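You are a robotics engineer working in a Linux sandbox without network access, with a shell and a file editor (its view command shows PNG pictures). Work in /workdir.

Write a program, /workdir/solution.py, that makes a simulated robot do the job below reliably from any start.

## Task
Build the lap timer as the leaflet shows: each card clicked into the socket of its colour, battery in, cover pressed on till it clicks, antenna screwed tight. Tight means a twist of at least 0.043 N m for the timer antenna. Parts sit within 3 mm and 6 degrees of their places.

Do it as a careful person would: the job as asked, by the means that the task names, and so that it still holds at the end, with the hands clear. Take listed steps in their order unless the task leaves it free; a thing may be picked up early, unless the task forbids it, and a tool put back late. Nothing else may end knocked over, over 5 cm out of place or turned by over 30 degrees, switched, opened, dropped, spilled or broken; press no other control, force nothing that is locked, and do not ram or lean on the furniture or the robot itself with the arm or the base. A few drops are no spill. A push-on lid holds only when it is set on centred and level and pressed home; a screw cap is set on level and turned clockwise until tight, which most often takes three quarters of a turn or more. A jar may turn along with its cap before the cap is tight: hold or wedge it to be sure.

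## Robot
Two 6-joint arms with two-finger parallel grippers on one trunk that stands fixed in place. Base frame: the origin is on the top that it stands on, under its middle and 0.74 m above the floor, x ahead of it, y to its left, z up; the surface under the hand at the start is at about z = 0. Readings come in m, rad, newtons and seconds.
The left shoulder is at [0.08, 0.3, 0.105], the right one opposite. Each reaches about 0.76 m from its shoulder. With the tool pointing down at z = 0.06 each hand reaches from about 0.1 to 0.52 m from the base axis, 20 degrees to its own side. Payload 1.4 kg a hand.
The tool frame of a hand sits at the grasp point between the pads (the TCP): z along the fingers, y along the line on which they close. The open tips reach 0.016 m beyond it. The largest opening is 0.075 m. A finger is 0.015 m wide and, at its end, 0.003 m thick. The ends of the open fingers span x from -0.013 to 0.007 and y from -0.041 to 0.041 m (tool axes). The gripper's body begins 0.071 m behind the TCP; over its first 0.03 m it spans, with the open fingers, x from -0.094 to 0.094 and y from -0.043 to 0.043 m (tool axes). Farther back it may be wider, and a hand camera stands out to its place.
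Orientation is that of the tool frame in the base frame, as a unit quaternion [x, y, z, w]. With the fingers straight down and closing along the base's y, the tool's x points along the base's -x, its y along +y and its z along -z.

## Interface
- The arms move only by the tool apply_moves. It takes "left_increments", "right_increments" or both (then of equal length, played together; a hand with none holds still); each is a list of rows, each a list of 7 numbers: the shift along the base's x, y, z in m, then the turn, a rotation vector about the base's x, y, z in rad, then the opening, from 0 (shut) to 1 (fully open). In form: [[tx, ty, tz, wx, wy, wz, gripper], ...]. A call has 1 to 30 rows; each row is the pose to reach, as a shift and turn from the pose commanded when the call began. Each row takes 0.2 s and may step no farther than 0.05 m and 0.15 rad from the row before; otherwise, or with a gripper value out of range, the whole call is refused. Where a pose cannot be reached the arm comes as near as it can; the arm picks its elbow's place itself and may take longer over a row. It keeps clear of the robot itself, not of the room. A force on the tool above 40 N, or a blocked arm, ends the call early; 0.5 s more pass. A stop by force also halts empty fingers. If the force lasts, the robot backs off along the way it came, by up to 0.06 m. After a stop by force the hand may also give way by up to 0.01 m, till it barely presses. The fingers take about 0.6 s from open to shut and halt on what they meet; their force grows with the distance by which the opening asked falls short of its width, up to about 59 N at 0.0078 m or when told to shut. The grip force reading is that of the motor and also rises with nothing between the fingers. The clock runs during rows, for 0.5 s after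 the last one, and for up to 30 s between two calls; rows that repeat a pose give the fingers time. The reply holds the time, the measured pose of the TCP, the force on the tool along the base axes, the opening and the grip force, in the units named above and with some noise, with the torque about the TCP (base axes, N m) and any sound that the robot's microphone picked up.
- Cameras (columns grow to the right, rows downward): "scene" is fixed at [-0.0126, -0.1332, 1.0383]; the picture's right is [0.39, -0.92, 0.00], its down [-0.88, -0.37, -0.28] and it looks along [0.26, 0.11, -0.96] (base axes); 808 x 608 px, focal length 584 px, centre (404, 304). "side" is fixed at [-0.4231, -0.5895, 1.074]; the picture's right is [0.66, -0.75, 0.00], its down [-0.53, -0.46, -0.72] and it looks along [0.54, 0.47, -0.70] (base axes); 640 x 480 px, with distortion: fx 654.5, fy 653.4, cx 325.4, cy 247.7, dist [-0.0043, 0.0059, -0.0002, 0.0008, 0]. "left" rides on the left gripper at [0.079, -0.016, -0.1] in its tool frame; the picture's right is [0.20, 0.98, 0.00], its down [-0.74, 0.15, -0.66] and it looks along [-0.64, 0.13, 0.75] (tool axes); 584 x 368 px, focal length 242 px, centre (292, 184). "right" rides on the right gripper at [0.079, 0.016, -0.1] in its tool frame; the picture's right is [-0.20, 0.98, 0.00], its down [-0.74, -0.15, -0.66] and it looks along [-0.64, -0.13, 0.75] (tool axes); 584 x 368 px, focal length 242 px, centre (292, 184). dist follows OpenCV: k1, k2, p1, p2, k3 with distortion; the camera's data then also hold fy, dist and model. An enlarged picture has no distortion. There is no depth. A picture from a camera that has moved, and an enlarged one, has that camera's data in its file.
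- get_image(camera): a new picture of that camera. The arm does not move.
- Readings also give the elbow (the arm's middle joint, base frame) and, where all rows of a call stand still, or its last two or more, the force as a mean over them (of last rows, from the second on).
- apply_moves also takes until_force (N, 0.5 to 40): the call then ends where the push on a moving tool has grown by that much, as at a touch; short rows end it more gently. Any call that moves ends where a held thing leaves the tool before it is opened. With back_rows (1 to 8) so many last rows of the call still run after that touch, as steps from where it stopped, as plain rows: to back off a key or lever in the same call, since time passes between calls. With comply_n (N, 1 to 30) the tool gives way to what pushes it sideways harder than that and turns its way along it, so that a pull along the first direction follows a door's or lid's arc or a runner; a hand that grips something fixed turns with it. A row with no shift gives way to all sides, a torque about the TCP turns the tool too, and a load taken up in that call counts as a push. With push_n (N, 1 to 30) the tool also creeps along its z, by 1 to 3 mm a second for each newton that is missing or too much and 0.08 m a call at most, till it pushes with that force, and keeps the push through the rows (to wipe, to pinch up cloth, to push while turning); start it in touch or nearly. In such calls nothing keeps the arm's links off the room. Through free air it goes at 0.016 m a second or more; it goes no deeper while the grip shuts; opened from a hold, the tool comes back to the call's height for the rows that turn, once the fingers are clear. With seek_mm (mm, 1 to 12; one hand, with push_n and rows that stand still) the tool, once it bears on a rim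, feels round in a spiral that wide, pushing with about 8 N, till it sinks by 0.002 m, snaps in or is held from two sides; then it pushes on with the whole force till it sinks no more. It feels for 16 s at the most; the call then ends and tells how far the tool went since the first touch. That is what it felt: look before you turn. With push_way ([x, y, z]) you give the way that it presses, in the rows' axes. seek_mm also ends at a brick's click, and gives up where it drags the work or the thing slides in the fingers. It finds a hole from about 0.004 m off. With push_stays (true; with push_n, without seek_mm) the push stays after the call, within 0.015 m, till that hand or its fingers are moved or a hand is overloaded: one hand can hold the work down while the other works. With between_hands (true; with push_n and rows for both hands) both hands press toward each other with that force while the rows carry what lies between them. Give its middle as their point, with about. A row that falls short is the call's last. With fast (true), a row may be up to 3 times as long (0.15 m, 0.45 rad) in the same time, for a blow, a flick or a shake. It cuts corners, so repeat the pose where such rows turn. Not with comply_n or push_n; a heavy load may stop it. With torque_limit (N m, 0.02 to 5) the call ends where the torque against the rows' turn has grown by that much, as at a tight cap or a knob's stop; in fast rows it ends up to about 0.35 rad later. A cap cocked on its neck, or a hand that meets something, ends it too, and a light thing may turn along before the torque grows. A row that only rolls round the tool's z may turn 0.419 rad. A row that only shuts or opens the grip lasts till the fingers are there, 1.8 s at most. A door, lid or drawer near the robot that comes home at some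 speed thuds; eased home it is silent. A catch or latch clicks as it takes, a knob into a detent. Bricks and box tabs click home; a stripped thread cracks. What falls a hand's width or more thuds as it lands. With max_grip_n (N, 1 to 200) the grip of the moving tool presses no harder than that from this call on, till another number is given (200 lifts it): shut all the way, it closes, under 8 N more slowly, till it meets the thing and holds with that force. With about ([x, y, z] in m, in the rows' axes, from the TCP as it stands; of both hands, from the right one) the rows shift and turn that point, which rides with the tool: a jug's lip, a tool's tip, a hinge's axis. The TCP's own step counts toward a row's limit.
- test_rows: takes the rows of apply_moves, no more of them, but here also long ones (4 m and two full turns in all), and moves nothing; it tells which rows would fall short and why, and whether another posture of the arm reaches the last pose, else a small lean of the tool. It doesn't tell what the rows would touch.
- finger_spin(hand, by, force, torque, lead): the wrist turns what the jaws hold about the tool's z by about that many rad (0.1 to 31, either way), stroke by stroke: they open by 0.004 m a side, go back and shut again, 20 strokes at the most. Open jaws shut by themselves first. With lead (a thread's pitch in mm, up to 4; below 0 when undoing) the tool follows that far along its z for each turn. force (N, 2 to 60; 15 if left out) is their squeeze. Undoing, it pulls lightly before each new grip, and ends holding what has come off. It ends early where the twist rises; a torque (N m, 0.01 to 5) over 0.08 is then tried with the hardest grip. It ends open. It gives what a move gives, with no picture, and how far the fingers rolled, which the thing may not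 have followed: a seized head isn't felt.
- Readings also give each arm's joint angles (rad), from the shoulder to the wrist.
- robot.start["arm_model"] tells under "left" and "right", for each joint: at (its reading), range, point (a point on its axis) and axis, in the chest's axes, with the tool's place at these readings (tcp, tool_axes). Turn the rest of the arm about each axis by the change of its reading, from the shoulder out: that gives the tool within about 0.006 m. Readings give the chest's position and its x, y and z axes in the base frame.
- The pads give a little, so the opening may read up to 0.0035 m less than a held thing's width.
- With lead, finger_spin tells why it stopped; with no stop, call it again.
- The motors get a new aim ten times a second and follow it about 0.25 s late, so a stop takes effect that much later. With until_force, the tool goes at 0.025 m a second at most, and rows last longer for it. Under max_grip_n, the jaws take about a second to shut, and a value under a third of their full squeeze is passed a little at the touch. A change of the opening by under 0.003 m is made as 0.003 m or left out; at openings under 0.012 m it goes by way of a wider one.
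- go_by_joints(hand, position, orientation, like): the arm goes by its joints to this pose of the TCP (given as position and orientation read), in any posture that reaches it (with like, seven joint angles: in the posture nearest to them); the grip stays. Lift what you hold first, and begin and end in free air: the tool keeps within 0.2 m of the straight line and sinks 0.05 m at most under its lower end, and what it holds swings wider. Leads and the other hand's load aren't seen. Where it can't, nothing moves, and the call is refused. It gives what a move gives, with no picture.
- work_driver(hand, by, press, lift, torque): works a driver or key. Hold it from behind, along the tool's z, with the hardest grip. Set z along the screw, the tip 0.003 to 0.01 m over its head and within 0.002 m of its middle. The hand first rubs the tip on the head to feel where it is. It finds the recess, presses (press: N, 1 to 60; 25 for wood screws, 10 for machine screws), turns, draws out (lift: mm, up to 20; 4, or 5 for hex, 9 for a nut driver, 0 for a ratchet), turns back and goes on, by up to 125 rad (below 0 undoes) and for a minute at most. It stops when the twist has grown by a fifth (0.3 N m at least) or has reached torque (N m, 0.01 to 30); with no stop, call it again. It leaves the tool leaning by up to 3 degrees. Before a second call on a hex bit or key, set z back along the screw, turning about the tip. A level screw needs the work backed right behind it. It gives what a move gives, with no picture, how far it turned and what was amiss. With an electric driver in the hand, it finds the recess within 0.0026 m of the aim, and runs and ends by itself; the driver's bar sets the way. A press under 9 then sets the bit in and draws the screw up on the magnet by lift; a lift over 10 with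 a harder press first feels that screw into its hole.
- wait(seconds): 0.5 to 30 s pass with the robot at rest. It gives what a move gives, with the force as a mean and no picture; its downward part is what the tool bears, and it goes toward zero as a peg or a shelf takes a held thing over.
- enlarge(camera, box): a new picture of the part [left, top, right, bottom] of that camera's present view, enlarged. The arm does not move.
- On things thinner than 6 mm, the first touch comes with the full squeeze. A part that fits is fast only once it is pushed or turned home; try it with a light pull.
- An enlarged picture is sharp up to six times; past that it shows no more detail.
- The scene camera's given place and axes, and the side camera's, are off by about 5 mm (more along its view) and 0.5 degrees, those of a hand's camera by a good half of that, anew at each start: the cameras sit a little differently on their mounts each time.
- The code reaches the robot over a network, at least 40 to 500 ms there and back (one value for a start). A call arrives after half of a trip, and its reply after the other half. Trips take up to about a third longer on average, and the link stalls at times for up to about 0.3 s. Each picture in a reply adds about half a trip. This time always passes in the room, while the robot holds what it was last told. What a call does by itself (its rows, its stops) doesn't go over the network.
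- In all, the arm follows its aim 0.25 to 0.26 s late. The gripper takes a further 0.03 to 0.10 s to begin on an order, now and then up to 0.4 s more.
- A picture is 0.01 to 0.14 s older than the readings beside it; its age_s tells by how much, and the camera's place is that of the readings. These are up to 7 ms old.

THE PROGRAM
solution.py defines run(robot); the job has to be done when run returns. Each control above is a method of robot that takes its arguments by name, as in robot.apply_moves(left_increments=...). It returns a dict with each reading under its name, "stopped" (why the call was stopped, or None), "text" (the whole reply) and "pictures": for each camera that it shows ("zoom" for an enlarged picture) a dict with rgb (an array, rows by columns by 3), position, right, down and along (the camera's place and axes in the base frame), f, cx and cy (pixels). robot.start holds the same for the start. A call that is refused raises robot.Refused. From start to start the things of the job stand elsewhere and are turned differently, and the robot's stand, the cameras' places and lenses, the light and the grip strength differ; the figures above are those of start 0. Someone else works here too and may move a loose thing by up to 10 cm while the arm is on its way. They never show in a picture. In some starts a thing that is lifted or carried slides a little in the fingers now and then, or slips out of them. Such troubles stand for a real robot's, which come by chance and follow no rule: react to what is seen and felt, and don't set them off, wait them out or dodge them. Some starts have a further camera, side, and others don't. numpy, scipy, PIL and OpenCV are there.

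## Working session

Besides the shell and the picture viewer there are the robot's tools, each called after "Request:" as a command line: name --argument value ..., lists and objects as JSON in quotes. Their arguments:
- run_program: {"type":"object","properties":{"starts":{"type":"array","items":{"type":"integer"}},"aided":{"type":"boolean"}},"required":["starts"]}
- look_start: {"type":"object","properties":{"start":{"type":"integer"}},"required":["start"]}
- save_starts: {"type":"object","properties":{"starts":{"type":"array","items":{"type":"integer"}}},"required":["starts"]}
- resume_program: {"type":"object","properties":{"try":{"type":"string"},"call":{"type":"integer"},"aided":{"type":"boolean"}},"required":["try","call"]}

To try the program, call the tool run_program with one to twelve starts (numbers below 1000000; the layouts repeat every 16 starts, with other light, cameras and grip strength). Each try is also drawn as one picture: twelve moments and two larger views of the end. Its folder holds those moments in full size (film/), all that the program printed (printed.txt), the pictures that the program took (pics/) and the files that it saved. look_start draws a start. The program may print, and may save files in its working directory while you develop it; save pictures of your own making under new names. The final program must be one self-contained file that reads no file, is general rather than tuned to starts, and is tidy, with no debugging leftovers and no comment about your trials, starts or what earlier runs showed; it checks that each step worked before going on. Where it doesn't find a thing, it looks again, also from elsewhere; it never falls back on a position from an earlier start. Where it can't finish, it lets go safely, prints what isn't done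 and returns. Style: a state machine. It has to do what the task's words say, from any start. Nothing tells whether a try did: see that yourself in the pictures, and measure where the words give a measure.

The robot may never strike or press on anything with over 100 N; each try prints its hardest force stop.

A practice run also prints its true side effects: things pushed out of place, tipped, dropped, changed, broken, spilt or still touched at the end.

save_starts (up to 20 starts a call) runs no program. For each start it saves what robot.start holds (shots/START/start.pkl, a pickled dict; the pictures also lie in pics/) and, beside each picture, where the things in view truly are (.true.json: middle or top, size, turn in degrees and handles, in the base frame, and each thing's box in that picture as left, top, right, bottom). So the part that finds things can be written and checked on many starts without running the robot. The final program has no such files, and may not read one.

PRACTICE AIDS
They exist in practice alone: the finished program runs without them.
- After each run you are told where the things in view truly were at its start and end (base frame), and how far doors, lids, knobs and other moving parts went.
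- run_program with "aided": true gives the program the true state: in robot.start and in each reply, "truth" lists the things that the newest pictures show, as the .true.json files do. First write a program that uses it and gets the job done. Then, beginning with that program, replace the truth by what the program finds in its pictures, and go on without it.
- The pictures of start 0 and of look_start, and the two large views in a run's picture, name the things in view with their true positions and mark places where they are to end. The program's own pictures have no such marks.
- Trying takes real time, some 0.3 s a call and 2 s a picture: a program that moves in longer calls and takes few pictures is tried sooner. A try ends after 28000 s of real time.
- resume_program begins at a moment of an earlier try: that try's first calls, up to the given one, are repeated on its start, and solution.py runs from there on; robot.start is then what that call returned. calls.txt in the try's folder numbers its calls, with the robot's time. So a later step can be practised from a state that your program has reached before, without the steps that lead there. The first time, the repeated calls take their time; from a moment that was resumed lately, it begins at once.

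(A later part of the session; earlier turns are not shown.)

```bash
cd /workdir && cat src/p1*.py src/p3*.py
```

```text
"""Builds the lap timer: five cards, battery, cover and antenna.

Things are found by matching their shapes to the pictures. The cards lie flat, so the right hand picks
each one up by its edges and gives it to the left hand, which fits every part. A part that the proper
hand cannot take where it lies is first laid down elsewhere. Job, at the end, is the state machine.

Poses are 4 x 4 matrices in metres; shapes are written in millimetres.
"""
import contextlib
import copy
import enum
import functools
import itertools
import re
from collections import Counter, namedtuple

import cv2
import numpy as np
from scipy.optimize import least_squares
from scipy.spatial import ConvexHull
from scipy.spatial.transform import Rotation

# ---------------------------------------------------------------------------------------- geometry

MM = 1e-3
DEG = np.pi / 180
X, Y, Z = range(3)


def frame(axes=np.eye(3), origin=(0, 0, 0)):
    pose = np.eye(4)
    pose[:3, :3], pose[:3, 3] = axes, origin
    return pose


def shift(x=0., y=0., z=0.):
    """A translation given in millimetres."""
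    return frame(origin=(x * MM, y * MM, z * MM))


def turn(axis, angle):
    """A rotation about X, Y or Z, or a stack of them for an array of angles."""
    i, j = (axis + 1) % 3, (axis + 2) % 3
    pose = np.tile(np.eye(4), np.shape(angle) + (1, 1))
    pose[..., i, i] = pose[..., j, j] = np.cos(angle)
    pose[..., j, i], pose[..., i, j] = np.sin(angle), -np.sin(angle)
    return pose


def inv(pose):
    return frame(pose[:3, :3].T, -pose[:3, :3].T @ pose[:3, 3])


def carry(pose, points):
    return np.asarray(points) @ np.swapaxes(pose[..., :3, :3], -1, -2) + (
        pose[:3, 3] if pose.ndim == 2 else pose[:, None, :3, 3])


def twist(six):
    """The pose for a shift and a rotation vector."""
    return frame(Rotation.from_rotvec(six[3:]).as_matrix(), six[:3])


def untwist(pose):
    return np.r_[pose[:3, 3], Rotation.from_matrix(pose[:3, :3]).as_rotvec()]


def apart(a, b):
    """Distance and angle between two poses."""
    six = untwist(inv(a) @ b)
    return np.linalg.norm(six[:3]), np.linalg.norm(six[3:])


def blend(a, b, share):
    return a @ twist(share * untwist(inv(a) @ b))


def levelled(pose, height):
    """The pose stood exactly on whichever of its axes is nearest to upright, at the given height."""
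    up = pose[:3, np.abs(pose[Z, :3]).argmax()]
    up = up * np.sign(up[Z])
    axis = np.cross(up, (0, 0, 1))
    lean = Rotation.from_rotvec(axis / np.sinc(np.arccos(min(up[Z], 1)) / np.pi)).as_matrix()
    return frame(lean @ pose[:3, :3], (*pose[:2, 3], height))


def heading(pose, up):
    """The compass direction of a pose that has the given axis upright."""
    axis = pose[:3, Y if up == X else X]
    return np.arctan2(axis[Y], axis[X])


def ramp(value, low, high):
    return np.clip((value - low) / (high - low), 0, 1)


# ------------------------------------------------------------------------------------------ things

CARD_COLOURS = ('red', 'yellow', 'green', 'blue', 'white')
SOCKET_TOP = 20.6
STUD_X = -109.5
NUT_Z, NUT_WIDTH = -34.5, 12.4  # of the antenna
LEAFLET_LEAN = .42


def socket_x(colour):
    return -66.8 + 26 * CARD_COLOURS.index(colour)


def half_width(colour):
    return 18.5 if colour == 'white' else 15


def walls(x, y, z, thickness, paint, radius):
    """Four walls round the opening x by y."""
    long = (x[0] - thickness, x[1] + thickness)
    return [box(*spans, z, paint, radius) for spans in (
        (long, (y, y + thickness)), (long, (-y, -y - thickness)),
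        ((x[0], long[0]), (-y, y)), ((x[1], long[1]), (-y, y)))]


def timer_shape():
    """The fixed base. Its x runs from the antenna's stud to the battery bay."""
    solids = [box((-130.4, 130.4), (-37.8, 37.8), (0, 4), 'grey', .3),
              box((-84.8, 103.1), (-22.1, 22.1), (4, 11), 'board', outlined=False),
              box((-121.8, -89.6), (-15.8, 15.8), (4, 7.3), 'black', .5),
              box((107.8, 121.8), (-15.8, 15.8), (4, 7.3), 'black', .5),
              lathe([(7.7, 7.8), (7.7, 17.4)], 'black', .5, STUD_X),
              lathe([(5, 17.9), (5, 21)], 'gold', x=STUD_X, outlined=False),
              lathe([(3, 21), (3, 26)], 'gold', x=STUD_X, outlined=False)]
    solids += walls((-84.8, 103.1), 22.1, (4, 16.5), 4.8, 'black', .8)
    solids += walls((-84.8, 103.1), 22.1, (11, SOCKET_TOP), 1.7, 'black', .3)
    for colour in CARD_COLOURS:
        x, y = socket_x(colour), half_width(colour) + .1
        solids.append(box((x - 5.1, x + 5.1), (-y, y), (11, SOCKET_TOP), colour, .5))
    for end, inward in ((52.2, 1), (99.1, -1)):
        solids.append(box((end, end - 2 * inward), (-14.6, 14.6), (11, 19.7), 'black', .2))
        solids += [box((end, end + 12 * inward), (12.6 * s, 14.6 * s), (11, 19.7), 'black', .2) for s in (1, -1)]
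    return Shape(solids)


def rig_shape():
    """The thrust rig of the next job: a yellow guard over a dark plate."""
    ring = [(66 * np.cos(a), 66 * np.sin(a)) for a in np.arange(17) * np.pi / 8]
    bars = [Solid([(x * k, y * k, z) for x, y in pair for k in (.94, 1.05) for z in (2, 8)], 'yellow', outlined=False)
            for pair in zip(ring, ring[1:])]
    return Shape(bars + [box((-72, 72), (-104, 104), (-100, -94), 'black', outlined=False)])


def yaws(step, span=360):
    return [turn(Z, angle * DEG) for angle in np.arange(0, span, step)]


def rolled(axis, angle, rise, step):
    """Attitudes, a step apart in heading, of a thing that has rolled about one of its axes and so risen by some mm."""
    return [shift(z=rise) @ yaw @ turn(axis, angle * DEG) for yaw in yaws(step)]


def from_above(height):
    """Tool poses on a part that close across it, with the pads' middle at a height."""
    return [shift(z=height) @ yaw @ turn(Y, (180 + tilt) * DEG) @ shift(-1, 0, -9) for tilt in (0, 12, -12) for yaw in yaws(180)]


class Thing:
    """Something on the bench. Blocks are boxes (x, y, z spans) that the hands must keep out of; it rests
    in one of the attitudes with its origin at the height."""

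    def __init__(self, name, shape, blocks, attitudes=(), height=0, cell=0):
        self.name, self.shape, self.attitudes = name, shape, attitudes
        self.blocks, self.height, self.cell = np.array(blocks, float) * MM, height * MM, cell * MM
        self.low, self.high = self.blocks[:, :, 0].min(0), self.blocks[:, :, 1].max(0)
        self.pose, self.last_seen = None, np.array([.25, 0, 0])
        self.tumbled, self.fitted, self.fallen = [], False, False

    def lose(self, near, fallen=True):
        """Forgets where it is, except that it should be near a pose."""
        self.pose, self.last_seen, self.fallen = None, np.r_[near[:2, 3], 0], self.fallen or fallen

    def bulk(self):
        return Shape([box(*spans, 'black', outlined=False) for spans in self.blocks / MM])

    @property
    def stances(self):
        """The groups of attitudes in which to look for it."""
        return [self.attitudes] + (self.tumbled if self.fallen else [])


# A part without a chamfer goes in corner first: the corner dips to a depth, starting so far inward of its place,
# and slides beyond that place (mm), while the part leans along and across (degrees).
Tuck = namedtuple('Tuck', 'depth inward beyond along across')


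class Part(Thing):
    """A thing to be fitted. Seats are its equally good final poses on the timer, which it first touches when
    it is engage mm short of them. The fingertips reach bite mm below its top; squeeze and push are in newtons.
    Takings are the left tool's poses, the plainest first, on a part that it takes from the right hand. Tumbled
    are the groups of attitudes that it may have after a fall."""

    def __init__(self, kind, *thing, seats, engage, bite, squeeze, push, takings, tumbled, tuck=None):
        super().__init__(*thing)
        self.kind, self.seats, self.engage, self.bite = kind, seats, engage, bite
        self.squeeze, self.push, self.tuck, self.takings, self.tumbled = squeeze, push, tuck, takings, tumbled

    def width(self, direction):
        """Its size along whichever of its axes is nearest to a direction."""
        return (self.high - self.low)[np.abs(direction).argmax()]


def make_card(colour):
    """The card's x points to its connector and its z out of a labelled face."""
    y, label = half_width(colour), 'black' if colour == 'white' else 'grey'
    shape = Shape([box((-13.5, 13.5), (-y, y), (-5.5, 5.5), colour, 1.3),
                   box((-3.5, 10.4), (4 - y, y - 4), (5.3, 5.7), label),
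                   box((-3.5, 10.4), (4 - y, y - 4), (-5.3, -5.7), label),
                   box((13.5, 20.9), (3 - y, y - 3), (-2, 2), 'green' if colour != 'green' else 'gold', outlined=False)])
    blocks = [((-13.5, 13.5), (-y, y), (-5.5, 5.5)), ((13.5, 20.9), (3 - y, y - 3), (-2, 2))]
    leans = [(X, (90,)), (Y, (90, -90)), (X, (30, 60, -30, -60)), (Y, (30, 60, -30, -60))]
    return Part('card', f'{colour} card', shape, blocks, yaws(15), 5.5, 2, engage=7.4, bite=9.5, squeeze=30, push=20,
                seats=[shift(socket_x(colour), 0, SOCKET_TOP + 13.5) @ turn(Y, 90 * DEG)],
                takings=[shift(-6.5, -1) @ turn(Y, 90 * DEG) @ turn(Z, -90 * DEG) @ turn(Y, tilt * DEG) @ shift(z=-7)
                         for tilt in (0, 8, 14, 20)],
                tumbled=[[attitude for angle in angles for attitude in rolled(axis, angle, 8, 20)] for axis, angles in leans])


def make_battery():
    """Its white band goes over the top, but not round the bottom."""
    shape = Shape([box((-23, 23), (-12, 12), (-11, 11), 'purple', 2),
                   box((-7, 7), (-12.2, 12.2), (-8.2, 11.2), 'white', 0)])
    return Part('battery', 'battery', shape, [((-23, 23), (-12, 12), (-11, 11))], yaws(15, 180), 11, 2.5,
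                engage=8.7, bite=11, squeeze=35, push=12, tuck=Tuck(6, 4.5, -5, 7, 11),
                seats=[shift(75.65, 0, 22) @ yaw for yaw in yaws(180)], takings=from_above(7),
                tumbled=[rolled(X, 90, 1, 15), rolled(X, 180, 0, 15), rolled(Y, 90, 12, 15)])


def make_cover():
    vents = [box((x - 1.5, x + 1.5), (-16, 16), (18.3, 18.7), 'dark') for k in range(6) for x in (51.5 + 7 * k, -51.5 - 7 * k)]
    hollow = box((-96.8, 96.8), (-24.8, 24.8), (-18.7, -18.3), 'dark')
    shape = Shape([box((-99, 99), (-27, 27), (-18.5, 18.5), 'orange', 1), hollow] + vents)
    return Part('cover', 'cover', shape, [((-99, 99), (-27, 27), (-18.5, 18.5))], yaws(5, 180), 18.5, 4,
                engage=4.1, bite=22, squeeze=30, push=22, tuck=Tuck(3.5, -2, 3.5, 1.2, 3.5),
                seats=[shift(9.1, 0, 35) @ yaw for yaw in yaws(180)], takings=from_above(3.5),
                tumbled=[rolled(X, 90, 8.5, 5), rolled(X, 180, 0, 5)])


def make_antenna():
    shape = Shape([lathe([(2.55, 19), (8.3, 25)], 'black'), lathe([(5.8, 24.5), (5.8, 38.5)], 'black', 2.5),
                   lathe([(2.55, -26), (2.55, 19)], 'black'),
                   lathe([(6.2, -40.5), (6.2, -28.5)], 'gold', .5), lathe([(6, -28), (3, -25)], 'gold')])
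    return Part('antenna', 'antenna', shape, [((-8.3, 8.3), (-8.3, 8.3), (-41, 41))], [np.eye(4)], 45, 1.5,
                engage=6, bite=17, squeeze=25, push=3, seats=[shift(STUD_X, 0, 61) @ yaw for yaw in yaws(20)],
                takings=[shift(z=40) @ turn(Y, 180 * DEG) @ turn(Z, -90 * DEG)],
                tumbled=[rolled(Y, -88, -37.7, 6)])


def make_timer():
    blocks = [((-130.4, 130.4), (-37.8, 37.8), (-2, 4)), ((-122, 122), (-15.8, 15.8), (4, 7.3)),
              ((-89.6, 107.8), (-26.9, 26.9), (4, SOCKET_TOP)), ((STUD_X - 8.2, STUD_X + 8.2), (-8.2, 8.2), (4, 26))]
    return Thing('timer', timer_shape(), blocks, yaws(5, 180), 2, 5)


def make_holder():
    blocks = [((-112, 112), (-26, 26), (0, 4)), ((-100, 100), (-19, 19), (4, 13))]
    return Thing('holder', Shape([box((-112.3, 112.3), (-25.7, 25.7), (0, 4), 'grey', .5)]), blocks, yaws(5, 180), 0, 5)


def make_rig():
    blocks = [((-74, 74), (-106, 106), (-100, -70)), ((-70, 70), (-94, 94), (-70, 24))]
    return Thing('thrust rig', rig_shape(), blocks, [np.eye(4)], 100, 4)


def make_leaflet():
    """A sheet that leans back from its foot."""
    blocks = [((LEAFLET_LEAN * z - 4, 200), (-222, 222), (z, z + 55)) for z in range(0, 275, 55)]
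    return Thing('leaflet', None, blocks, [turn(Z, angle * DEG) for angle in range(-9, 10, 2)])


def make_stand():
    """The robot's camera pole, and the feet of its arms with the room that it keeps round them."""
    blocks = [((-x, x), (-y, y), (0, top)) for x, y, top in ((52, 28, 60), (28, 52, 60), (44, 44, 130))]
    blocks += [((-30 - .37 * z, 55 - .37 * z), (-30, 30), (z, z + 80)) for z in range(130, 600, 80)]
    blocks += [(x, (y - half, y + half), (0, top)) for y in (300, -300)
               for x, half, top in (((9, 111), 119, 28), ((30, 90), 111, 58), ((15, 105), 50, 62))]
    stand = Thing('stand', None, blocks)
    stand.pose = np.eye(4)
    return stand


def make_fence():
    """Room for whatever may stand, as yet unseen, on the bench to the right of its origin."""
    return Thing('fence', None, [((130, 700), (-700, 0), (0, 130)), ((410, 700), (-700, 0), (130, 275))])


def finger_solids(width):
    """Both fingers in the tool frame, for an opening in metres."""
    levels = [(14.7, -5.3, 7.5, 0, 3), (-10, -24.3, 8.3, 0, 6.4), (-40, -53, 9.2, 2.5, 17.5), (-68, -88, 11, 4, 30)]
    solids = []
    for side in (1, -1):
        rings = [[(x, side * (width / 2 / MM + y), z) for x, y in ((back, inner), (front, inner), (front - 1, outer), (back / 2, outer))]
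                 for z, back, front, inner, outer in levels]
        solids += [Solid(rings[k] + rings[k + 1], 'black', outlined=k < 2) for k in range(3)]
    return solids


def hand_shape(width):
    return Shape(finger_solids(width) + [box((-90, 8), (-55, 55), (-200, -68), 'black', outlined=False)])
```

```bash
cd /workdir && cat src/p4*.py
```

```text
# -------------------------------------------------------------------------------------------- arms

LIMITS = np.array([(-2.583, 3.019), (-1.536, 2.059), (.035, 3.054), (-1.536, 1.536), (.035, 3.107), (-2.059, 2.059)])
STICTION = np.array([4, 10, 9, 4, 6, 6]) * 1e-3  # how far each joint trails its aim, rad
REST = np.array([-.8, -.6, 1.9, 1.2, 1.57, 0])
FULL_OPENING = 75 * MM
ELBOW_ROOM = 32 * MM  # the robot keeps its arms about this far apart by itself
TIPS = 16  # mm from the tool's origin to the fingertips


class Trouble(Exception):
    """A step did not work out."""


class Blocked(Trouble):
    """A hand met something before it got where it should."""


@functools.lru_cache(64)
def hand_balls(width, sign):
    """Balls (x, y, z, radius) that fill the hand, in the tool frame."""
    balls = [(x, y * max(25, width / 2 / MM + 8), -86, 22) for x in (-75, -45, -15) for y in (-1, 0, 1)]
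    balls += [(-44, 0, -125, 38), (-44, 0, -170, 38),
              (92, -16 * sign, -106, 22), (55, -10 * sign, -108, 14), (22, -5 * sign, -108, 14)]
    for z in (14.5, 11, 7, 3, -1, -5, -10, -16, -24, -34, -50):
        back, front, thick = (np.interp(z, (-68, -40, -10, 14.5), edge)
                              for edge in ((-88, -53, -24.3, -6), (11, 9.2, 8.3, 7.5), (28, 17, 6.4, 3)))
        balls += [(x, side * (width / MM + thick) / 2, z, thick / 2) for side in (1, -1)
                  for x in np.linspace(back + thick / 2, front - thick / 2, 4)]
    return np.array(balls) * MM


def surface(thing):
    """Points all over a thing's blocks, in its own frame."""
    return np.array([point for spans in thing.blocks for point in itertools.product(
        *(np.linspace(*span, 2 + int(np.ptp(span) / (20 * MM))) for span in spans))])


def around(thing, things):
    """The other things whose places are known."""
    return [other for other in things if other is not thing and other.pose is not None]


def gaps_to_things(balls, things):
    """How near the balls come to each of the things, up to 0.1 m."""
    gaps, balls = [], balls.reshape(-1, 4)
    for thing in things:
        local, low, high = carry(inv(thing.pose), balls[:, :3]), thing.blocks[..., 0], thing.blocks[..., 1]
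        near = np.all((local > thing.low - .1) & (local < thing.high + .1), 1)
        outside = np.maximum(low[:, None] - local[near], local[near] - high[:, None])
        gaps.append(np.min(np.linalg.norm(np.maximum(outside, 0), axis=-1) + np.minimum(outside.max(-1), 0) - balls[near, 3], initial=.1))
    return gaps


def as_balls(points):
    return np.pad(points, ((0, 0), (0, 1)))


def gap_between(these, those):
    """The least gap between two sets of balls, posture by posture."""
    a, b = these[..., :3], np.swapaxes(those[..., :3], 1, 2)
    squares = np.sum(a ** 2, 2, keepdims=True) - 2 * a @ b + np.sum(b ** 2, 1, keepdims=True)
    return (np.sqrt(np.maximum(squares, 0)) - these[..., 3:] - those[:, None, :, 3]).min()


class Arm:
    """One arm. Joint angles are in terms of its readings. Poses are true ones, through the joints' offsets and
    a correction: that of its stand, or one that its camera has found for the place where the hand is at work."""

    def __init__(self, robot, side, things):
        self.robot, self.side, self.things = robot, side, things
        self.sign = 1 if side == 'left' else -1
        self.other, self.rng = None, np.random.default_rng(0)
        self.offsets, self.stand, self.correction = np.zeros(6), np.eye(4), np.eye(4)
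        self.held, self.in_hand, self.held_width = None, None, 0
        self.read(robot.start)
        self.mount = inv(self.forward(self.joints)) @ camera_pose(robot.start['pictures'][side])
        self.aim, self.opening, self.adrift, self.heard = self.joints, FULL_OPENING, True, ''

    # Kinematics

    def links(self, q):
        q = np.moveaxis(q, -1, 0)
        upper = shift(60, 300 * self.sign, 105) @ turn(Z, -self.sign * q[0]) @ shift(20) @ turn(Y, q[1])
        fore = upper @ shift(z=264) @ turn(Y, q[2])
        wrist = fore @ shift(-60, 0, 245) @ turn(Y, q[3])
        cuff = wrist @ shift(z=73.9) @ turn(X, -self.sign * (q[4] - np.pi / 2))
        return upper, fore, wrist, cuff @ turn(Z, -self.sign * q[5]) @ shift(44, 0, 166.3)

    def forward(self, q):
        return self.links(q)[-1]

    def inverse(self, pose):
        cuff = pose[:3, 3] - pose[:3, :3] @ (44 * MM, 0, 166.3 * MM) - (.06, .3 * self.sign, .105)
        swing = np.arctan2(cuff[Y], cuff[X])
        axes = turn(Z, -swing) @ pose
        pitch, yaw = np.arctan2(axes[X, Z], axes[Z, Z]) % (2 * np.pi), np.arcsin(np.clip(-axes[Y, Z], -1, 1))
        axes = turn(X, -yaw) @ turn(Y, -pitch) @ axes
        out, up = np.hypot(*cuff[:2]) - .02 - .0739 * np.sin(pitch), cuff[Z] - .0739 * np.cos(pitch)
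        upper, fore = .264, np.hypot(.06, .245)
        cosine = (out ** 2 + up ** 2 - upper ** 2 - fore ** 2) / (2 * upper * fore)
        bend = np.arccos(np.clip(cosine, -1, 1))
        shoulder = np.arctan2(out, up) - np.arctan2(fore * np.sin(bend), upper + fore * np.cos(bend))
        elbow = bend + np.arctan2(.06, .245) if cosine < .97 else np.nan
        return np.array([-self.sign * swing, shoulder, elbow, pitch - shoulder - elbow,
                         np.pi / 2 - self.sign * yaw, -self.sign * np.arctan2(axes[Y, X], axes[X, X])])

    def solve(self, poses, spare=.05):
        """Joint angles for true poses, or None if one is out of reach."""
        found = []
        for pose in poses:
            found.append(self.inverse(inv(self.correction) @ pose) - self.offsets)
            if not self.spare(found[-1]) >= spare:
                return None
        return np.array(found)

    @staticmethod
    def spare(q):
        return np.minimum(q - LIMITS[:, 0], LIMITS[:, 1] - q).min()

    @property
    def tool(self):
        return self.correction @ self.forward(self.joints + self.offsets)

    # Keeping clear

    def balls(self, qs, opening=None):
        """Balls (x, y, z, radius), for each posture, that fill the hand with its load, the forearm and the upper arm."""
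        upper, fore, wrist, tool = self.correction @ np.array(self.links(np.atleast_2d(qs) + self.offsets))
        hand = hand_balls(opening or self.opening or self.width, self.sign)
        if self.held:
            hand = np.vstack([hand, as_balls(carry(self.in_hand, surface(self.held)))])
        groups = ([(tool, hand)],
                  [(wrist, [(0, 0, z, .046) for z in (0, .04, .074)]),
                   (fore, [(0, 0, 0, .055)] + [(-.06, 0, z, .042) for z in (.04, .09, .14, .19)])],
                  [(upper, [(0, 0, 0, .05)] + [(-.02, 0, z, .046) for z in (.05, .09, .13, .17, .21)])])
        return [np.concatenate([np.dstack([carry(link, np.array(balls)[:, :3]), np.tile(np.array(balls)[:, 3], (len(link), 1))])
                                for link, balls in group], 1) for group in groups]

    def gaps(self, qs, opening=None, ignore=(), alone=False):
        """The least gaps, over some postures, to each thing, the bench, the arm itself and the other arm, which
        is at rest if this one works alone. The bench counts as deeper than it is, the other arm as thicker."""
        hand, forearm, upper_arm = self.balls(qs, opening)
        balls = np.hstack([hand, forearm])
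        things = [thing for thing in self.things
                  if thing.pose is not None and thing not in (self.held, self.other.held, *ignore)]
        to_other = gap_between(balls, np.hstack(self.other.balls(REST if alone else self.other.joints))) - ELBOW_ROOM
        return np.r_[gaps_to_things(balls, things), (balls[..., Z] - balls[..., 3]).min() + 4 * MM, gap_between(hand, upper_arm), to_other]

    def clearance(self, qs, **options):
        return self.gaps(qs, **options).min()

    def spaced(self, way, step, angle=.12):
        """Postures along a chain of them, at most a step and an angle of the tool apart."""
        postures = []
        for a, b in zip(way, way[1:]):
            shares = np.linspace(0, 1, 25)
            tools = self.forward(a + shares[:, None] * (b - a))
            lengths = np.linalg.norm(np.diff(tools[:, :3, 3], axis=0), axis=1) / step
            angles = np.linalg.norm(np.diff(tools[:, :3, :3], axis=0), axis=(1, 2)) / np.sqrt(2) / angle
            effort = np.r_[0, np.cumsum(np.max([lengths, angles, np.full(24, np.abs(b - a).max() / 24 / .15)], 0) + 1e-6)]
            marks = np.linspace(0, effort[-1], int(effort[-1]) + 2)[1:]
            postures += list(a + np.interp(marks, effort, shares)[:, None] * (b - a))
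        return np.array(postures)

    def route(self, goal):
        """A chain of postures to the goal that keeps clear of everything known."""
        start, rng = self.joints, self.rng
        at_ends = self.gaps([start, goal]) - MM
        need = np.minimum(at_ends, np.r_[np.full(len(at_ends) - 3, 20), 45, 10, 20] * MM)
        if np.any(self.gaps(goal) < np.r_[np.zeros(len(need) - 1), -ELBOW_ROOM] + MM):
            raise Trouble(f'the {self.side} hand has no room where it should go')
        for attempt in range(600):
            shares = [[]] + [[.5], [.05], [.95], [.1, .9], [.3, .7]] * 120
            spread = .05 + attempt / 900
            bias = np.array([0, -1, 0, 0, 0, 0]) * spread
            stops = [np.clip(start + share * (goal - start) + bias + rng.normal(0, spread, 6) * (.7, .6, .6, .6, .4, .4),
                             LIMITS[:, 0] + .05, LIMITS[:, 1] - .05) for share in shares[attempt]]
            way = [start, *stops, goal]
            if all(np.all(self.gaps(self.spaced(way, *fineness)) >= need) for fineness in ((.06, .5), (.01, .1))):
                return way
        raise Trouble(f'there is no free way for the {self.side} hand')

    # Moving

    def read(self, reply):
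        self.reply = reply
        pose = frame(Rotation.from_quat(reply[f'{self.side}_orientation']).as_matrix(), reply[f'{self.side}_position'])
        self.joints, self.width = self.inverse(pose), reply[f'{self.side}_width']

    def take(self, reply, freely=True):
        """Takes in a reply, and tells why the arm stopped early, if it did. Unless it ran freely, its aim is no
        longer known exactly."""
        self.read(reply)
        self.heard += ''.join(line for line in reply['text'].splitlines() if line.startswith('heard'))
        stopped = reply['stopped'] or ('out of reach' if 'out of reach' in reply['text'] else None)
        if stopped or not freely:
            self.aim, self.adrift = self.joints, True
        if self.held and self.opening == 0 and self.width < min(self.held_width - 5 * MM, self.held_width / 2):
            part, self.held = self.held, None
            part.lose(self.tool)
            raise Trouble(f'the {part.name} slipped from the {self.side} hand')
        return stopped

    def rows(self, qs, opening):
        origin = self.forward(self.aim)
        return {f'{self.side}_increments': [
            [*(pose[:3, 3] - origin[:3, 3]).tolist(), *Rotation.from_matrix(pose[:3, :3] @ origin[:3, :3].T).as_rotvec().tolist(),
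             float(min(opening / FULL_OPENING, 1))] for pose in self.forward(np.array(qs))]}

    def meets_body(self, qs, opening):
        """Whether the robot would refuse any of these postures for being too near its own body. That may stay
        open, if it refuses the direct way to them already. It judges by the fingers as they stand."""
        if self.width > opening + 3 * MM:
            self.grip(opening)
        lead_up = list(self.spaced([self.aim, qs[0]], .15, .5)[:-1])
        text = self.robot.test_rows(**self.rows(lead_up + list(qs), opening))['text']
        short = re.search(r'short: row ([\d, ]+)\(.*body', text)
        refused = [int(row) - len(lead_up) for row in short[1].split(',')] if short else []
        return any(row > 0 for row in refused) and (0 not in refused or 'no clear posture' in text)

    def play(self, qs, **options):
        """Runs through postures as rows. Tells why it stopped early, if it did."""
        for first in range(0, len(qs), 30):
            batch = qs[first:first + 30]
            reply = self.robot.apply_moves(**self.rows(batch, self.opening), **options)
            self.aim = batch[-1]
            stopped = self.take(reply, freely='push_n' not in options)
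            if stopped:
                return stopped
        return None

    def grip(self, opening, **options):
        self.opening = opening
        self.play([self.aim] * (7 if opening == 0 else 2), **options)

    def push(self, force, rows=10):
        """Bears straight down."""
        self.play([self.aim] * rows, push_n=force, push_way=[0, 0, -1])

    def ease_off(self):
        """Takes a push off, which would otherwise drive the hand on as it lets go."""
        self.push(1, rows=6)
        self.regain_aim()

    def regain_aim(self):
        """Makes the aim known again by sending the arm to where it is."""
        q = np.clip(self.joints, LIMITS[:, 0] + .02, LIMITS[:, 1] - .02)
        pose = self.forward(q)
        with contextlib.suppress(self.robot.Refused):
            if self.adrift:
                self.take(self.robot.go_by_joints(hand=self.side, position=pose[:3, 3].tolist(), like=np.insert(q, 2, 0).tolist(),
                                                  orientation=Rotation.from_matrix(pose[:3, :3]).as_quat().tolist()))
                self.aim, self.adrift = q, False

    def travel(self, goal):
        """Goes to a posture through free air."""
        for _ in range(3):
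            self.regain_aim()
            stopped = self.play(self.spaced([self.aim] + self.route(goal)[1:], .025 if self.held else .04))
            if stopped not in (None, 'out of reach'):
                raise Trouble(f'the {self.side} arm was stopped: {stopped}')
            if np.abs(self.joints - goal).max() < .05:
                return
            self.adrift = True
        raise Trouble(f'the {self.side} arm did not get where it should')

    def rest(self, swing=REST[0]):
        """Folds up out of the way."""
        goal = np.r_[swing, REST[1:]]
        if np.abs(self.joints - goal).max() > .05:
            self.travel(goal)
        self.correction = self.stand

    def line(self, start, target, step):
        distance, angle = apart(start, target)
        count = int(max(distance, .1 * angle) / step) + 1
        qs = self.solve([blend(start, target, k / count) for k in range(1, count + 1)], spare=.005)
        if qs is None:
            raise Trouble(f'the {self.side} hand cannot reach')
        return qs

    def glide(self, *targets, step=8 * MM, boldness=.7):
        """Goes straight from pose to pose, each joint's aim running ahead by what its friction holds back."""
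        joints, aims = self.joints, [self.aim]
        for start, target in zip((self.tool, *targets), targets):
            qs = self.line(start, target, step)
            way, lead, joints = qs[-1] - joints, aims[-1] - joints, qs[-1]
            wanted = np.sign(way) * np.clip(lead * np.sign(way), boldness * STICTION, 2 * STICTION)
            qs = np.where(np.abs(way) > .0015, qs + wanted, qs - way + .3 * np.clip(lead, -STICTION, STICTION))
            aims += [*self.spaced([aims[-1], qs[0]], .04), *qs[1:]]
        return self.play(aims[1:])

    def settle(self, target, tolerance=MM, point=np.eye(4)):
        """Glides, less boldly each time, until the readings put a point of the tool within the tolerance."""
        for boldness in np.geomspace(.7, .15, 8):
            distance, angle = apart(self.tool @ point, target @ point)
            if distance < tolerance and angle < tolerance / (60 * MM):
                return
            stopped = self.glide(target, boldness=boldness)
            if stopped not in (None, 'out of reach'):
                raise Trouble(f'the {self.side} hand was stopped: {stopped}')
            tolerance *= 1.08
        if apart(self.tool, target)[0] > 4 * MM:
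            raise Blocked(f'the {self.side} hand is blocked')
```

```bash
cd /workdir && cat src/p5*.py
```

```text
# -------------------------------------------------------------------------------------------- eyes

BENCH_AREA = ((-.06, -.48), (.58, .56))
NOTHING = Fit(None, 0., 0)


def better(*fits):
    return max(fits, key=lambda one: one.quality * one.support ** .25)


class Camera:
    """A fixed camera, or the one that rides on an arm."""

    def __init__(self, robot, name, arms, arm=None):
        self.robot, self.name, self.arms, self.arm = robot, name, arms, arm
        self.sample = robot.start['pictures'][name]
        self.gains = white_balance(self.sample)
        self.correction, self.anchored = np.eye(4), False
        self.stated_mount = arm and arm.mount

    @property
    def pose(self):
        return self.arm.tool @ self.arm.mount if self.arm else self.correction @ camera_pose(self.sample)

    def look(self, points=None):
        """A view of all that the camera sees, or one enlarged on some points."""
        size = np.array(self.sample['rgb'].shape[1::-1])
        middle, half = size / 2, size / 2
        if points is not None:
            seen = carry(inv(self.pose), points)
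            pixels = self.sample['f'] * seen[:, :2] / np.maximum(seen[:, 2:], 10 * MM) + (self.sample['cx'], self.sample['cy'])
            low, high = np.clip([pixels.min(0), pixels.max(0)], 0, size)
            half = size / 2 * max(((high - low) / size).max(), 1 / 6)
            middle = np.clip((low + high) / 2, half, size - half)
        corners = [int(round(k)) for k in (*(middle - half), *(middle + half))]
        picture = self.robot.enlarge(camera=self.name, box=corners)['pictures']['zoom']
        if self.arm:
            self.arm.joints = self.arm.inverse(camera_pose(picture) @ inv(self.stated_mount))
        into = inv(self.pose)
        screens = [(hand_shape(arm.width), into @ arm.tool, MM if arm is self.arm else 3 * MM) for arm in self.arms]
        balls = np.hstack([balls for arm in self.arms if arm is not self.arm for balls in arm.balls(arm.joints)[1:]])[0]
        return View(picture, self.gains, self.pose, screens, np.c_[carry(into, balls[:, :3]), .8 * balls[:, 3]])


def surroundings(thing, pose, margin):
    """Points that frame a thing with a margin."""
    return (carry(pose, thing.shape.corners)[:, None] + margin * np.vstack([np.eye(3)[:2], -np.eye(3)[:2]])).reshape(-1, 3)


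def vantages(arm, point, distances, bearings=(-180, 180), elevations=(35, 85), count=50):
    """Free postures in which the arm's camera has a point in view beyond its fingertips."""
    rng, found = arm.rng, []
    for _ in range(6000):
        ray = turn(Z, rng.uniform(*bearings) * DEG) @ turn(Y, -(90 + rng.uniform(*elevations)) * DEG)
        camera = frame(origin=point) @ ray @ turn(Z, rng.uniform(-np.pi, np.pi)) @ frame(origin=(0, 0, -rng.uniform(*distances)))
        tool = camera @ turn(X, -rng.uniform(18, 26) * DEG) @ inv(arm.mount)
        qs = arm.solve([tool], spare=.15) if tool[Z, Z] < -.3 and tool[Z, 3] > 70 * MM else None
        if qs is not None and arm.clearance(qs) > 22 * MM:
            found.append(qs[0])
            if len(found) == count:
                break
    return found


def find_leaflets(view):
    """The leaflets: sheets of paper with bare wood before their feet and none showing through."""
    wood, paper, attitudes = likeness(view.rgb, 'wood'), likeness(view.rgb, 'white'), make_leaflet().attitudes
    feet = np.array([shift(x, y) @ yaw for x in range(350, 640, 6) for y in range(-620, 400, 10) for yaw in attitudes])

    def share(evidence, heights, ys=np.linspace(-200, 200, 15), ahead=0):
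        points = MM * np.array([(LEAFLET_LEAN * z - ahead, y, z) for y in ys for z in heights])
        pixels = view.pixel(carry(inv(view.pose) @ feet, points))
        shown = view.shows(pixels)
        columns, rows = np.moveaxis(pixels.astype(int) * shown[..., None], -1, 0)
        return (np.sum(evidence[rows, columns] * shown, 1) + .5) / (shown.sum(1) + 1)

    scores = (share(wood, [0], ahead=9) * share(paper, [6, 12]) * share(1 - wood, [25, 50, 80]) ** 3
              * share(1 - paper, [2, 6, 10], ys=(-224, 224)))
    found = []
    while scores.max() > .28:
        found.append(make_leaflet())
        found[-1].pose = feet[scores.argmax()]
        scores[np.abs(feet[:, Y, 3] - found[-1].pose[Y, 3]) < .42] = 0
    return found


class Eyes:
    """Finds and measures things, and calibrates the cameras and arms on the timer's base."""

    def __init__(self, robot, arms, timer, rig, things):
        self.arms, self.timer, self.rig, self.things = arms, timer, rig, things
        self.fixed = [Camera(robot, name, arms) for name in ('scene', 'side') if name in robot.start['pictures']]
        self.on = {arm: Camera(robot, arm.side, arms, arm) for arm in arms}
        self.overview, self.first_views = None, {}
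        self.rig_score, self.leaflets = .07, []

    # Finding

    def examine(self, camera, thing, guess, slack):
        """Looks closely for a thing that rests within the slack of a guess. A fallen one may lie anyhow, and be
        partly hidden by other things."""
        view = camera.look(surroundings(thing, guess, slack + 6 * MM))
        region, is_part = (guess[:2, 3] - slack, guess[:2, 3] + slack), isinstance(thing, Part)
        depth = 2 + 8 * np.linalg.norm(view.pose[:3, 3] - guess[:3, 3])
        lean = 8 if is_part else .5

        def matched(pose, others=()):
            seen = fit([view], thing.shape, pose, (7, 7, depth, lean, lean, 8), 1.8 * thing.cell / MM, others, .85 if is_part else 0)
            return seen if seen.support > 40 else NOTHING

        def starts():
            for attitudes in thing.stances:
                height = max(thing.height, thing.fallen * (guess[Z, 3] - attitudes[0][Z, 3]))
                for _, pose in search(view, thing.shape, region, height, attitudes, thing.cell / 2):
                    yield [pose, pose @ turn(Z, np.pi)] if thing is self.timer else [pose]
                if attitudes is thing.attitudes and (camera.arm or thing.fallen):
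                    yield [guess]

        best = NOTHING
        for poses in starts():
            best = better(best, *map(matched, poses))
            if best.quality > .8:
                break
        if best is NOTHING or thing is self.timer:
            return best
        if not camera.arm:
            best = best._replace(pose=self.set_down(thing, best.pose, view.pose[:3, 3]))
        if thing.fallen and best.quality < .8:
            best = better(best, matched(best.pose, [(other.shape, other.pose) for other in around(thing, self.things) if other.shape]))
        return best

    def assembly(self, without=None):
        """The shapes and poses of the timer and of what is fitted to it."""
        return [(thing.shape, thing.pose) for thing in self.things if (thing.fitted or thing is self.timer) and thing is not without]

    def set_down(self, thing, pose, eye):
        """Slides a pose along the line of sight until the thing rests on the bench or on top of another one."""
        level = levelled(pose, pose[Z, 3])
        pose = level if apart(level, pose)[1] < 5 * DEG else pose
        points, ray = carry(pose, surface(thing)), (pose[:3, 3] - eye) / (eye[Z] - pose[Z, 3])
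        moves = [ray * (points[:, Z].min() - height * MM) for height in range(0, 60, 2)]
        gaps = np.array([min(gaps_to_things(as_balls(points + move), around(thing, self.things))) for move in moves])
        on_top = gaps[0] < -5 * MM and thing.fallen
        return frame(origin=moves[np.argmax(gaps > -MM) if on_top else 0]) @ pose

    def sifted(self, camera, view, part):
        """The view with wood painted over what cannot be a fallen part: the robot, the obstacles and, away from
        where it was last seen, whatever looks as it did at first."""
        pixels = np.mgrid[:view.size[X]:4, :view.size[Y]:4].T.reshape(-1, 2) + 2
        rays = np.c_[(pixels - view.centre) / view.focal, np.ones(len(pixels))]
        seen = rays * view.pose[Z, 3] / np.maximum(-rays @ view.pose[Z, :3, None], .1)

        def picture(flags):
            return cv2.resize(flags.reshape(-(-view.size[Y] // 4), -1).astype(np.uint8), view.size.tolist()) > 0

        keep = picture(view.uncovered(seen, [(thing.bulk, thing.pose) for thing in (self.rig, *self.leaflets) if thing.pose is not None]))
        if camera in self.first_views:
            changed = np.linalg.norm(view.rgb - self.first_views[camera].rgb, axis=-1) > 25
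            keep &= changed | picture(np.linalg.norm(carry(view.pose, seen) - part.last_seen, axis=1) < np.linalg.norm(part.high) + 15 * MM)
        view = copy.copy(view)
        view.rgb = np.where(keep[..., None], view.rgb, BENCH.astype(np.float32))
        return view

    def spot(self, camera, view, thing):
        """Tries the likeliest places in a wide view. Tells whether the thing was found."""
        best, enough, spacing = NOTHING, .4 if thing is self.timer else .6, .4 * np.linalg.norm(thing.high - thing.low)
        view = self.sifted(camera, view, thing) if thing.fallen else view
        guesses = [(score, guess) for attitudes in thing.stances[:2]
                   for score, guess in search(view, thing.shape, BENCH_AREA, thing.height, attitudes, thing.cell, 15, spacing)
                   if min(gaps_to_things(as_balls(guess[None, :3, 3]), around(thing, [self.rig])), default=1) > 0]
        for _, guess in sorted(guesses, key=lambda guess: -guess[0])[:3 if thing.fallen else 5]:
            best = better(best, self.examine(camera, thing, guess, 12 * MM))
            if best.quality > enough + .15:
                break
        if best.quality > enough:
            thing.pose = best.pose
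        return best.quality > enough

    def outlooks(self, points):
        """Gives one camera after another, moving the arms so that each sees something new. After the fixed
        ones come those of the hands, turned on the points."""
        for swing in (REST[0], .3):
            for arm in self.arms:
                arm.rest(swing)
            yield from self.fixed
        for point in points:
            arm = self.arms[int(point[Y] < 0)]
            arm.other.rest()
            for q in vantages(arm, point, (.2, .32), elevations=(55, 90), count=1):
                arm.travel(q)
                yield self.on[arm]

    def find(self, things, points=()):
        """Looks for things until all are found. Gives those that are not."""
        for camera in self.outlooks(points) if things else ():
            view = camera.look()
            things = [thing for thing in things if not self.spot(camera, view, thing)]
            if not things:
                break
        return things

    def find_obstacles(self, points=()):
        """Looks for the thrust rig and the leaflets of both jobs. Tells whether all of them have been seen well."""
        rig = self.rig
        for camera in self.outlooks(points):
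            view = camera.look()
            for score, pose in search(view, rig.shape, ((.1, -.6), (.5, .6)), rig.height, rig.attitudes, rig.cell):
                if score > self.rig_score:
                    self.rig_score, rig.pose = score, pose
            for leaflet in find_leaflets(view):
                if all(apart(leaflet.pose, known.pose)[0] > .42 for known in self.leaflets):
                    self.leaflets.append(leaflet)
                    self.things.append(leaflet)
            if self.rig_score > .18 and len(self.leaflets) > 1:
                return True
        return False

    def look_over(self, parts=()):
        """Folds the arms away and looks over the bench. Gives the parts that have moved since the last such look."""
        for arm in self.arms:
            arm.rest()
        self.first_views = self.first_views or {camera: camera.look() for camera in self.fixed}
        before, view = self.overview, self.fixed[0].look()
        self.overview, moved = view, []
        for part in parts:
            pixels = view.pixel(carry(inv(view.pose) @ part.pose, .8 * surface(part)))[None]
            if np.mean(np.linalg.norm(view.colours(pixels) - before.colours(pixels), axis=-1) > 40) > .1:
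                moved.append(part)
        return moved

    # Calibrating

    def anchor_fixed(self):
        """Corrects the fixed cameras so that they show the timer level on the bench, all in one place."""
        self.timer.pose = levelled(self.timer.pose, self.timer.height)
        for camera in self.fixed:
            seen = self.examine(camera, self.timer, self.timer.pose, 30 * MM)
            if seen.quality > .4 and seen.support > 200 and apart(seen.pose, self.timer.pose)[1] < 5 * DEG:
                camera.correction, camera.anchored = self.timer.pose @ inv(seen.pose) @ camera.correction, True

    def find_fingers(self, arm):
        """Corrects where the hand's camera sits by the outline of the open fingers."""
        camera = self.on[arm]
        close = camera.look(carry(arm.tool, [(0, y, z) for y in (-.055, .055) for z in (-.035, .025)]))
        views = [View(camera.sample, camera.gains, camera.stated_mount), close]
        close.pose, close.screens = camera.stated_mount, []
        result = fit(views, Shape(finger_solids(FULL_OPENING)), np.eye(4), (3, 3, 3, .25, .25, .25), enough=.7)
        if result.quality > .4:
            arm.mount = inv(result.pose) @ camera.stated_mount

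    def calibrate(self):
        """Shows the timer to each hand from varied postures, and solves for the errors of joints and cameras."""
        first, sightings, mounts = self.timer.pose, [], {arm: arm.mount for arm in self.arms}
        for arm in self.arms:
            arm.other.rest()
            choice = vantages(arm, first[:3, 3], (.2, .28 if arm.sign > 0 else .38))
            chosen = []
            while choice and len(chosen) < 7:
                novelty = [min([np.linalg.norm(q - used) for used in chosen], default=-np.linalg.norm(q - arm.joints)) for q in choice]
                chosen.append(choice.pop(int(np.argmax(novelty))))
            for k in range(len(chosen)):
                with contextlib.suppress(Trouble):
                    arm.travel(chosen.pop(int(np.argmin([np.linalg.norm(q - arm.joints) for q in chosen]))))
                if k == 0:
                    self.find_fingers(arm)
                    mounts[arm] = arm.mount
                seen = self.sight_timer(self.on[arm])
                if seen is not None:
                    sightings.append((arm, arm.joints, seen))
                    self.adjust(first, mounts, sightings)
            if sum(sighting[0] is arm for sighting in sightings) < 3:
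                raise Trouble(f'the {arm.side} camera hardly sees the timer')

    def sight_timer(self, camera):
        """The timer's pose in a hand camera that is not calibrated yet, or None."""
        timer, middle = self.timer, self.timer.pose[:2, 3]
        view = camera.look(surroundings(timer, timer.pose, 25 * MM))
        attitudes = [frame(timer.pose[:3, :3]) @ turn(Z, angle * DEG) for angle in range(-8, 9, 2)]
        guesses = [pose for _, pose in search(view, timer.shape, (middle - .05, middle + .05), timer.height, attitudes, 2.5 * MM)]
        for guess in guesses + [timer.pose]:
            seen = fit([view], timer.shape, guess, (10, 10, 10, 2.5, 2.5, 2.5), 8, enough=.5)
            if seen.quality > .5 and seen.support > 150:
                return inv(view.pose) @ seen.pose
        return None

    def adjust(self, timer, mounts, sightings):
        """Sets each arm's joint offsets, camera mount and stand so that all its sightings show the timer in place."""
        doubts = np.r_[np.repeat([.03, .0006, .005], (6, 3, 3)), .012, .012, .004, .005, .005, .012]
        arm = sightings[-1][0]

        def misfits(scaled):
            errors = scaled * doubts
            arm.offsets, arm.mount, arm.stand = errors[:6], twist(errors[6:12]) @ mounts[arm], twist(errors[12:])
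            return np.concatenate([scaled] + [
                untwist(inv(timer) @ arm.stand @ arm.forward(q + arm.offsets) @ arm.mount @ seen)
                / (np.repeat([.8 * MM, .25 * DEG], 3) * np.linalg.norm(seen[:3, 3]) / .22) for by, q, seen in sightings if by is arm])

        misfits(least_squares(misfits, np.zeros(len(doubts)), loss='soft_l1', f_scale=2, xtol=1e-4, ftol=1e-4).x)
        arm.correction = arm.stand

    # Measuring

    @staticmethod
    def fit_held(arm, views, **options):
        """Fits the part in a hand. The fingers centre it and square it along the line they close on, but it
        may have slid between them, or swung round, which takes more than one view to tell."""
        closing, best = np.abs(arm.in_hand[Y, :3]) > .7, NOTHING
        doubt = np.r_[np.where(closing, 1, 4), np.where(closing, 7, 1.5)]
        for swing in (0, 22, -22, 44, -44):
            guess = arm.tool @ shift(z=9) @ turn(Y, swing * DEG) @ shift(z=-9) @ arm.in_hand
            seen = fit(views, arm.held.shape, guess, doubt, **options)
            if not swing or seen.quality > .5 and seen.support > 1.5 * best.support:
                best = seen
            if best.quality > .35 or len(views) < 2:
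                break
        return best

    def measure_held(self, arm):
        """Brings up to date how a part sits in the fingers."""
        seen = self.fit_held(arm, [self.on[arm].look(surroundings(arm.held, arm.tool @ arm.in_hand, 10 * MM))])
        if seen.quality > .4 and seen.support > 20:
            arm.in_hand = inv(arm.tool) @ seen.pose

    def measure_at_timer(self, part, guess):
        """Fits a part near the timer. Each arm is first corrected so that its camera shows the timer in place."""
        fitted = self.assembly(without=self.timer)
        seat = self.timer.pose @ part.seats[0]
        points = np.vstack([surroundings(part, guess, 10 * MM), surroundings(part, shift(z=-15) @ seat, 25 * MM)])
        views = [camera.look(points) for camera in self.fixed if camera.anchored and part.kind in ('cover', 'antenna')]
        for arm in self.arms:
            if np.abs(arm.joints - REST).max() < .1:
                continue
            view = self.on[arm].look(points)
            seen = fit([view], self.timer.shape, self.timer.pose, (3, 3, 3, .5, .5, .5), others=fitted + [(part.shape, guess)], enough=.45)
            if seen.quality > .3 and seen.support > 30:
                arm.correction = self.timer.pose @ inv(seen.pose) @ arm.correction
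                view.pose = self.on[arm].pose
                views.append(view)
        options = dict(others=self.assembly(), enough=.7)
        holder = next((arm for arm in self.arms if arm.held), None)
        return self.fit_held(holder, views, **options) if holder else fit(views, part.shape, guess, (3, 3, 3, 5, 5, 5), **options)
```

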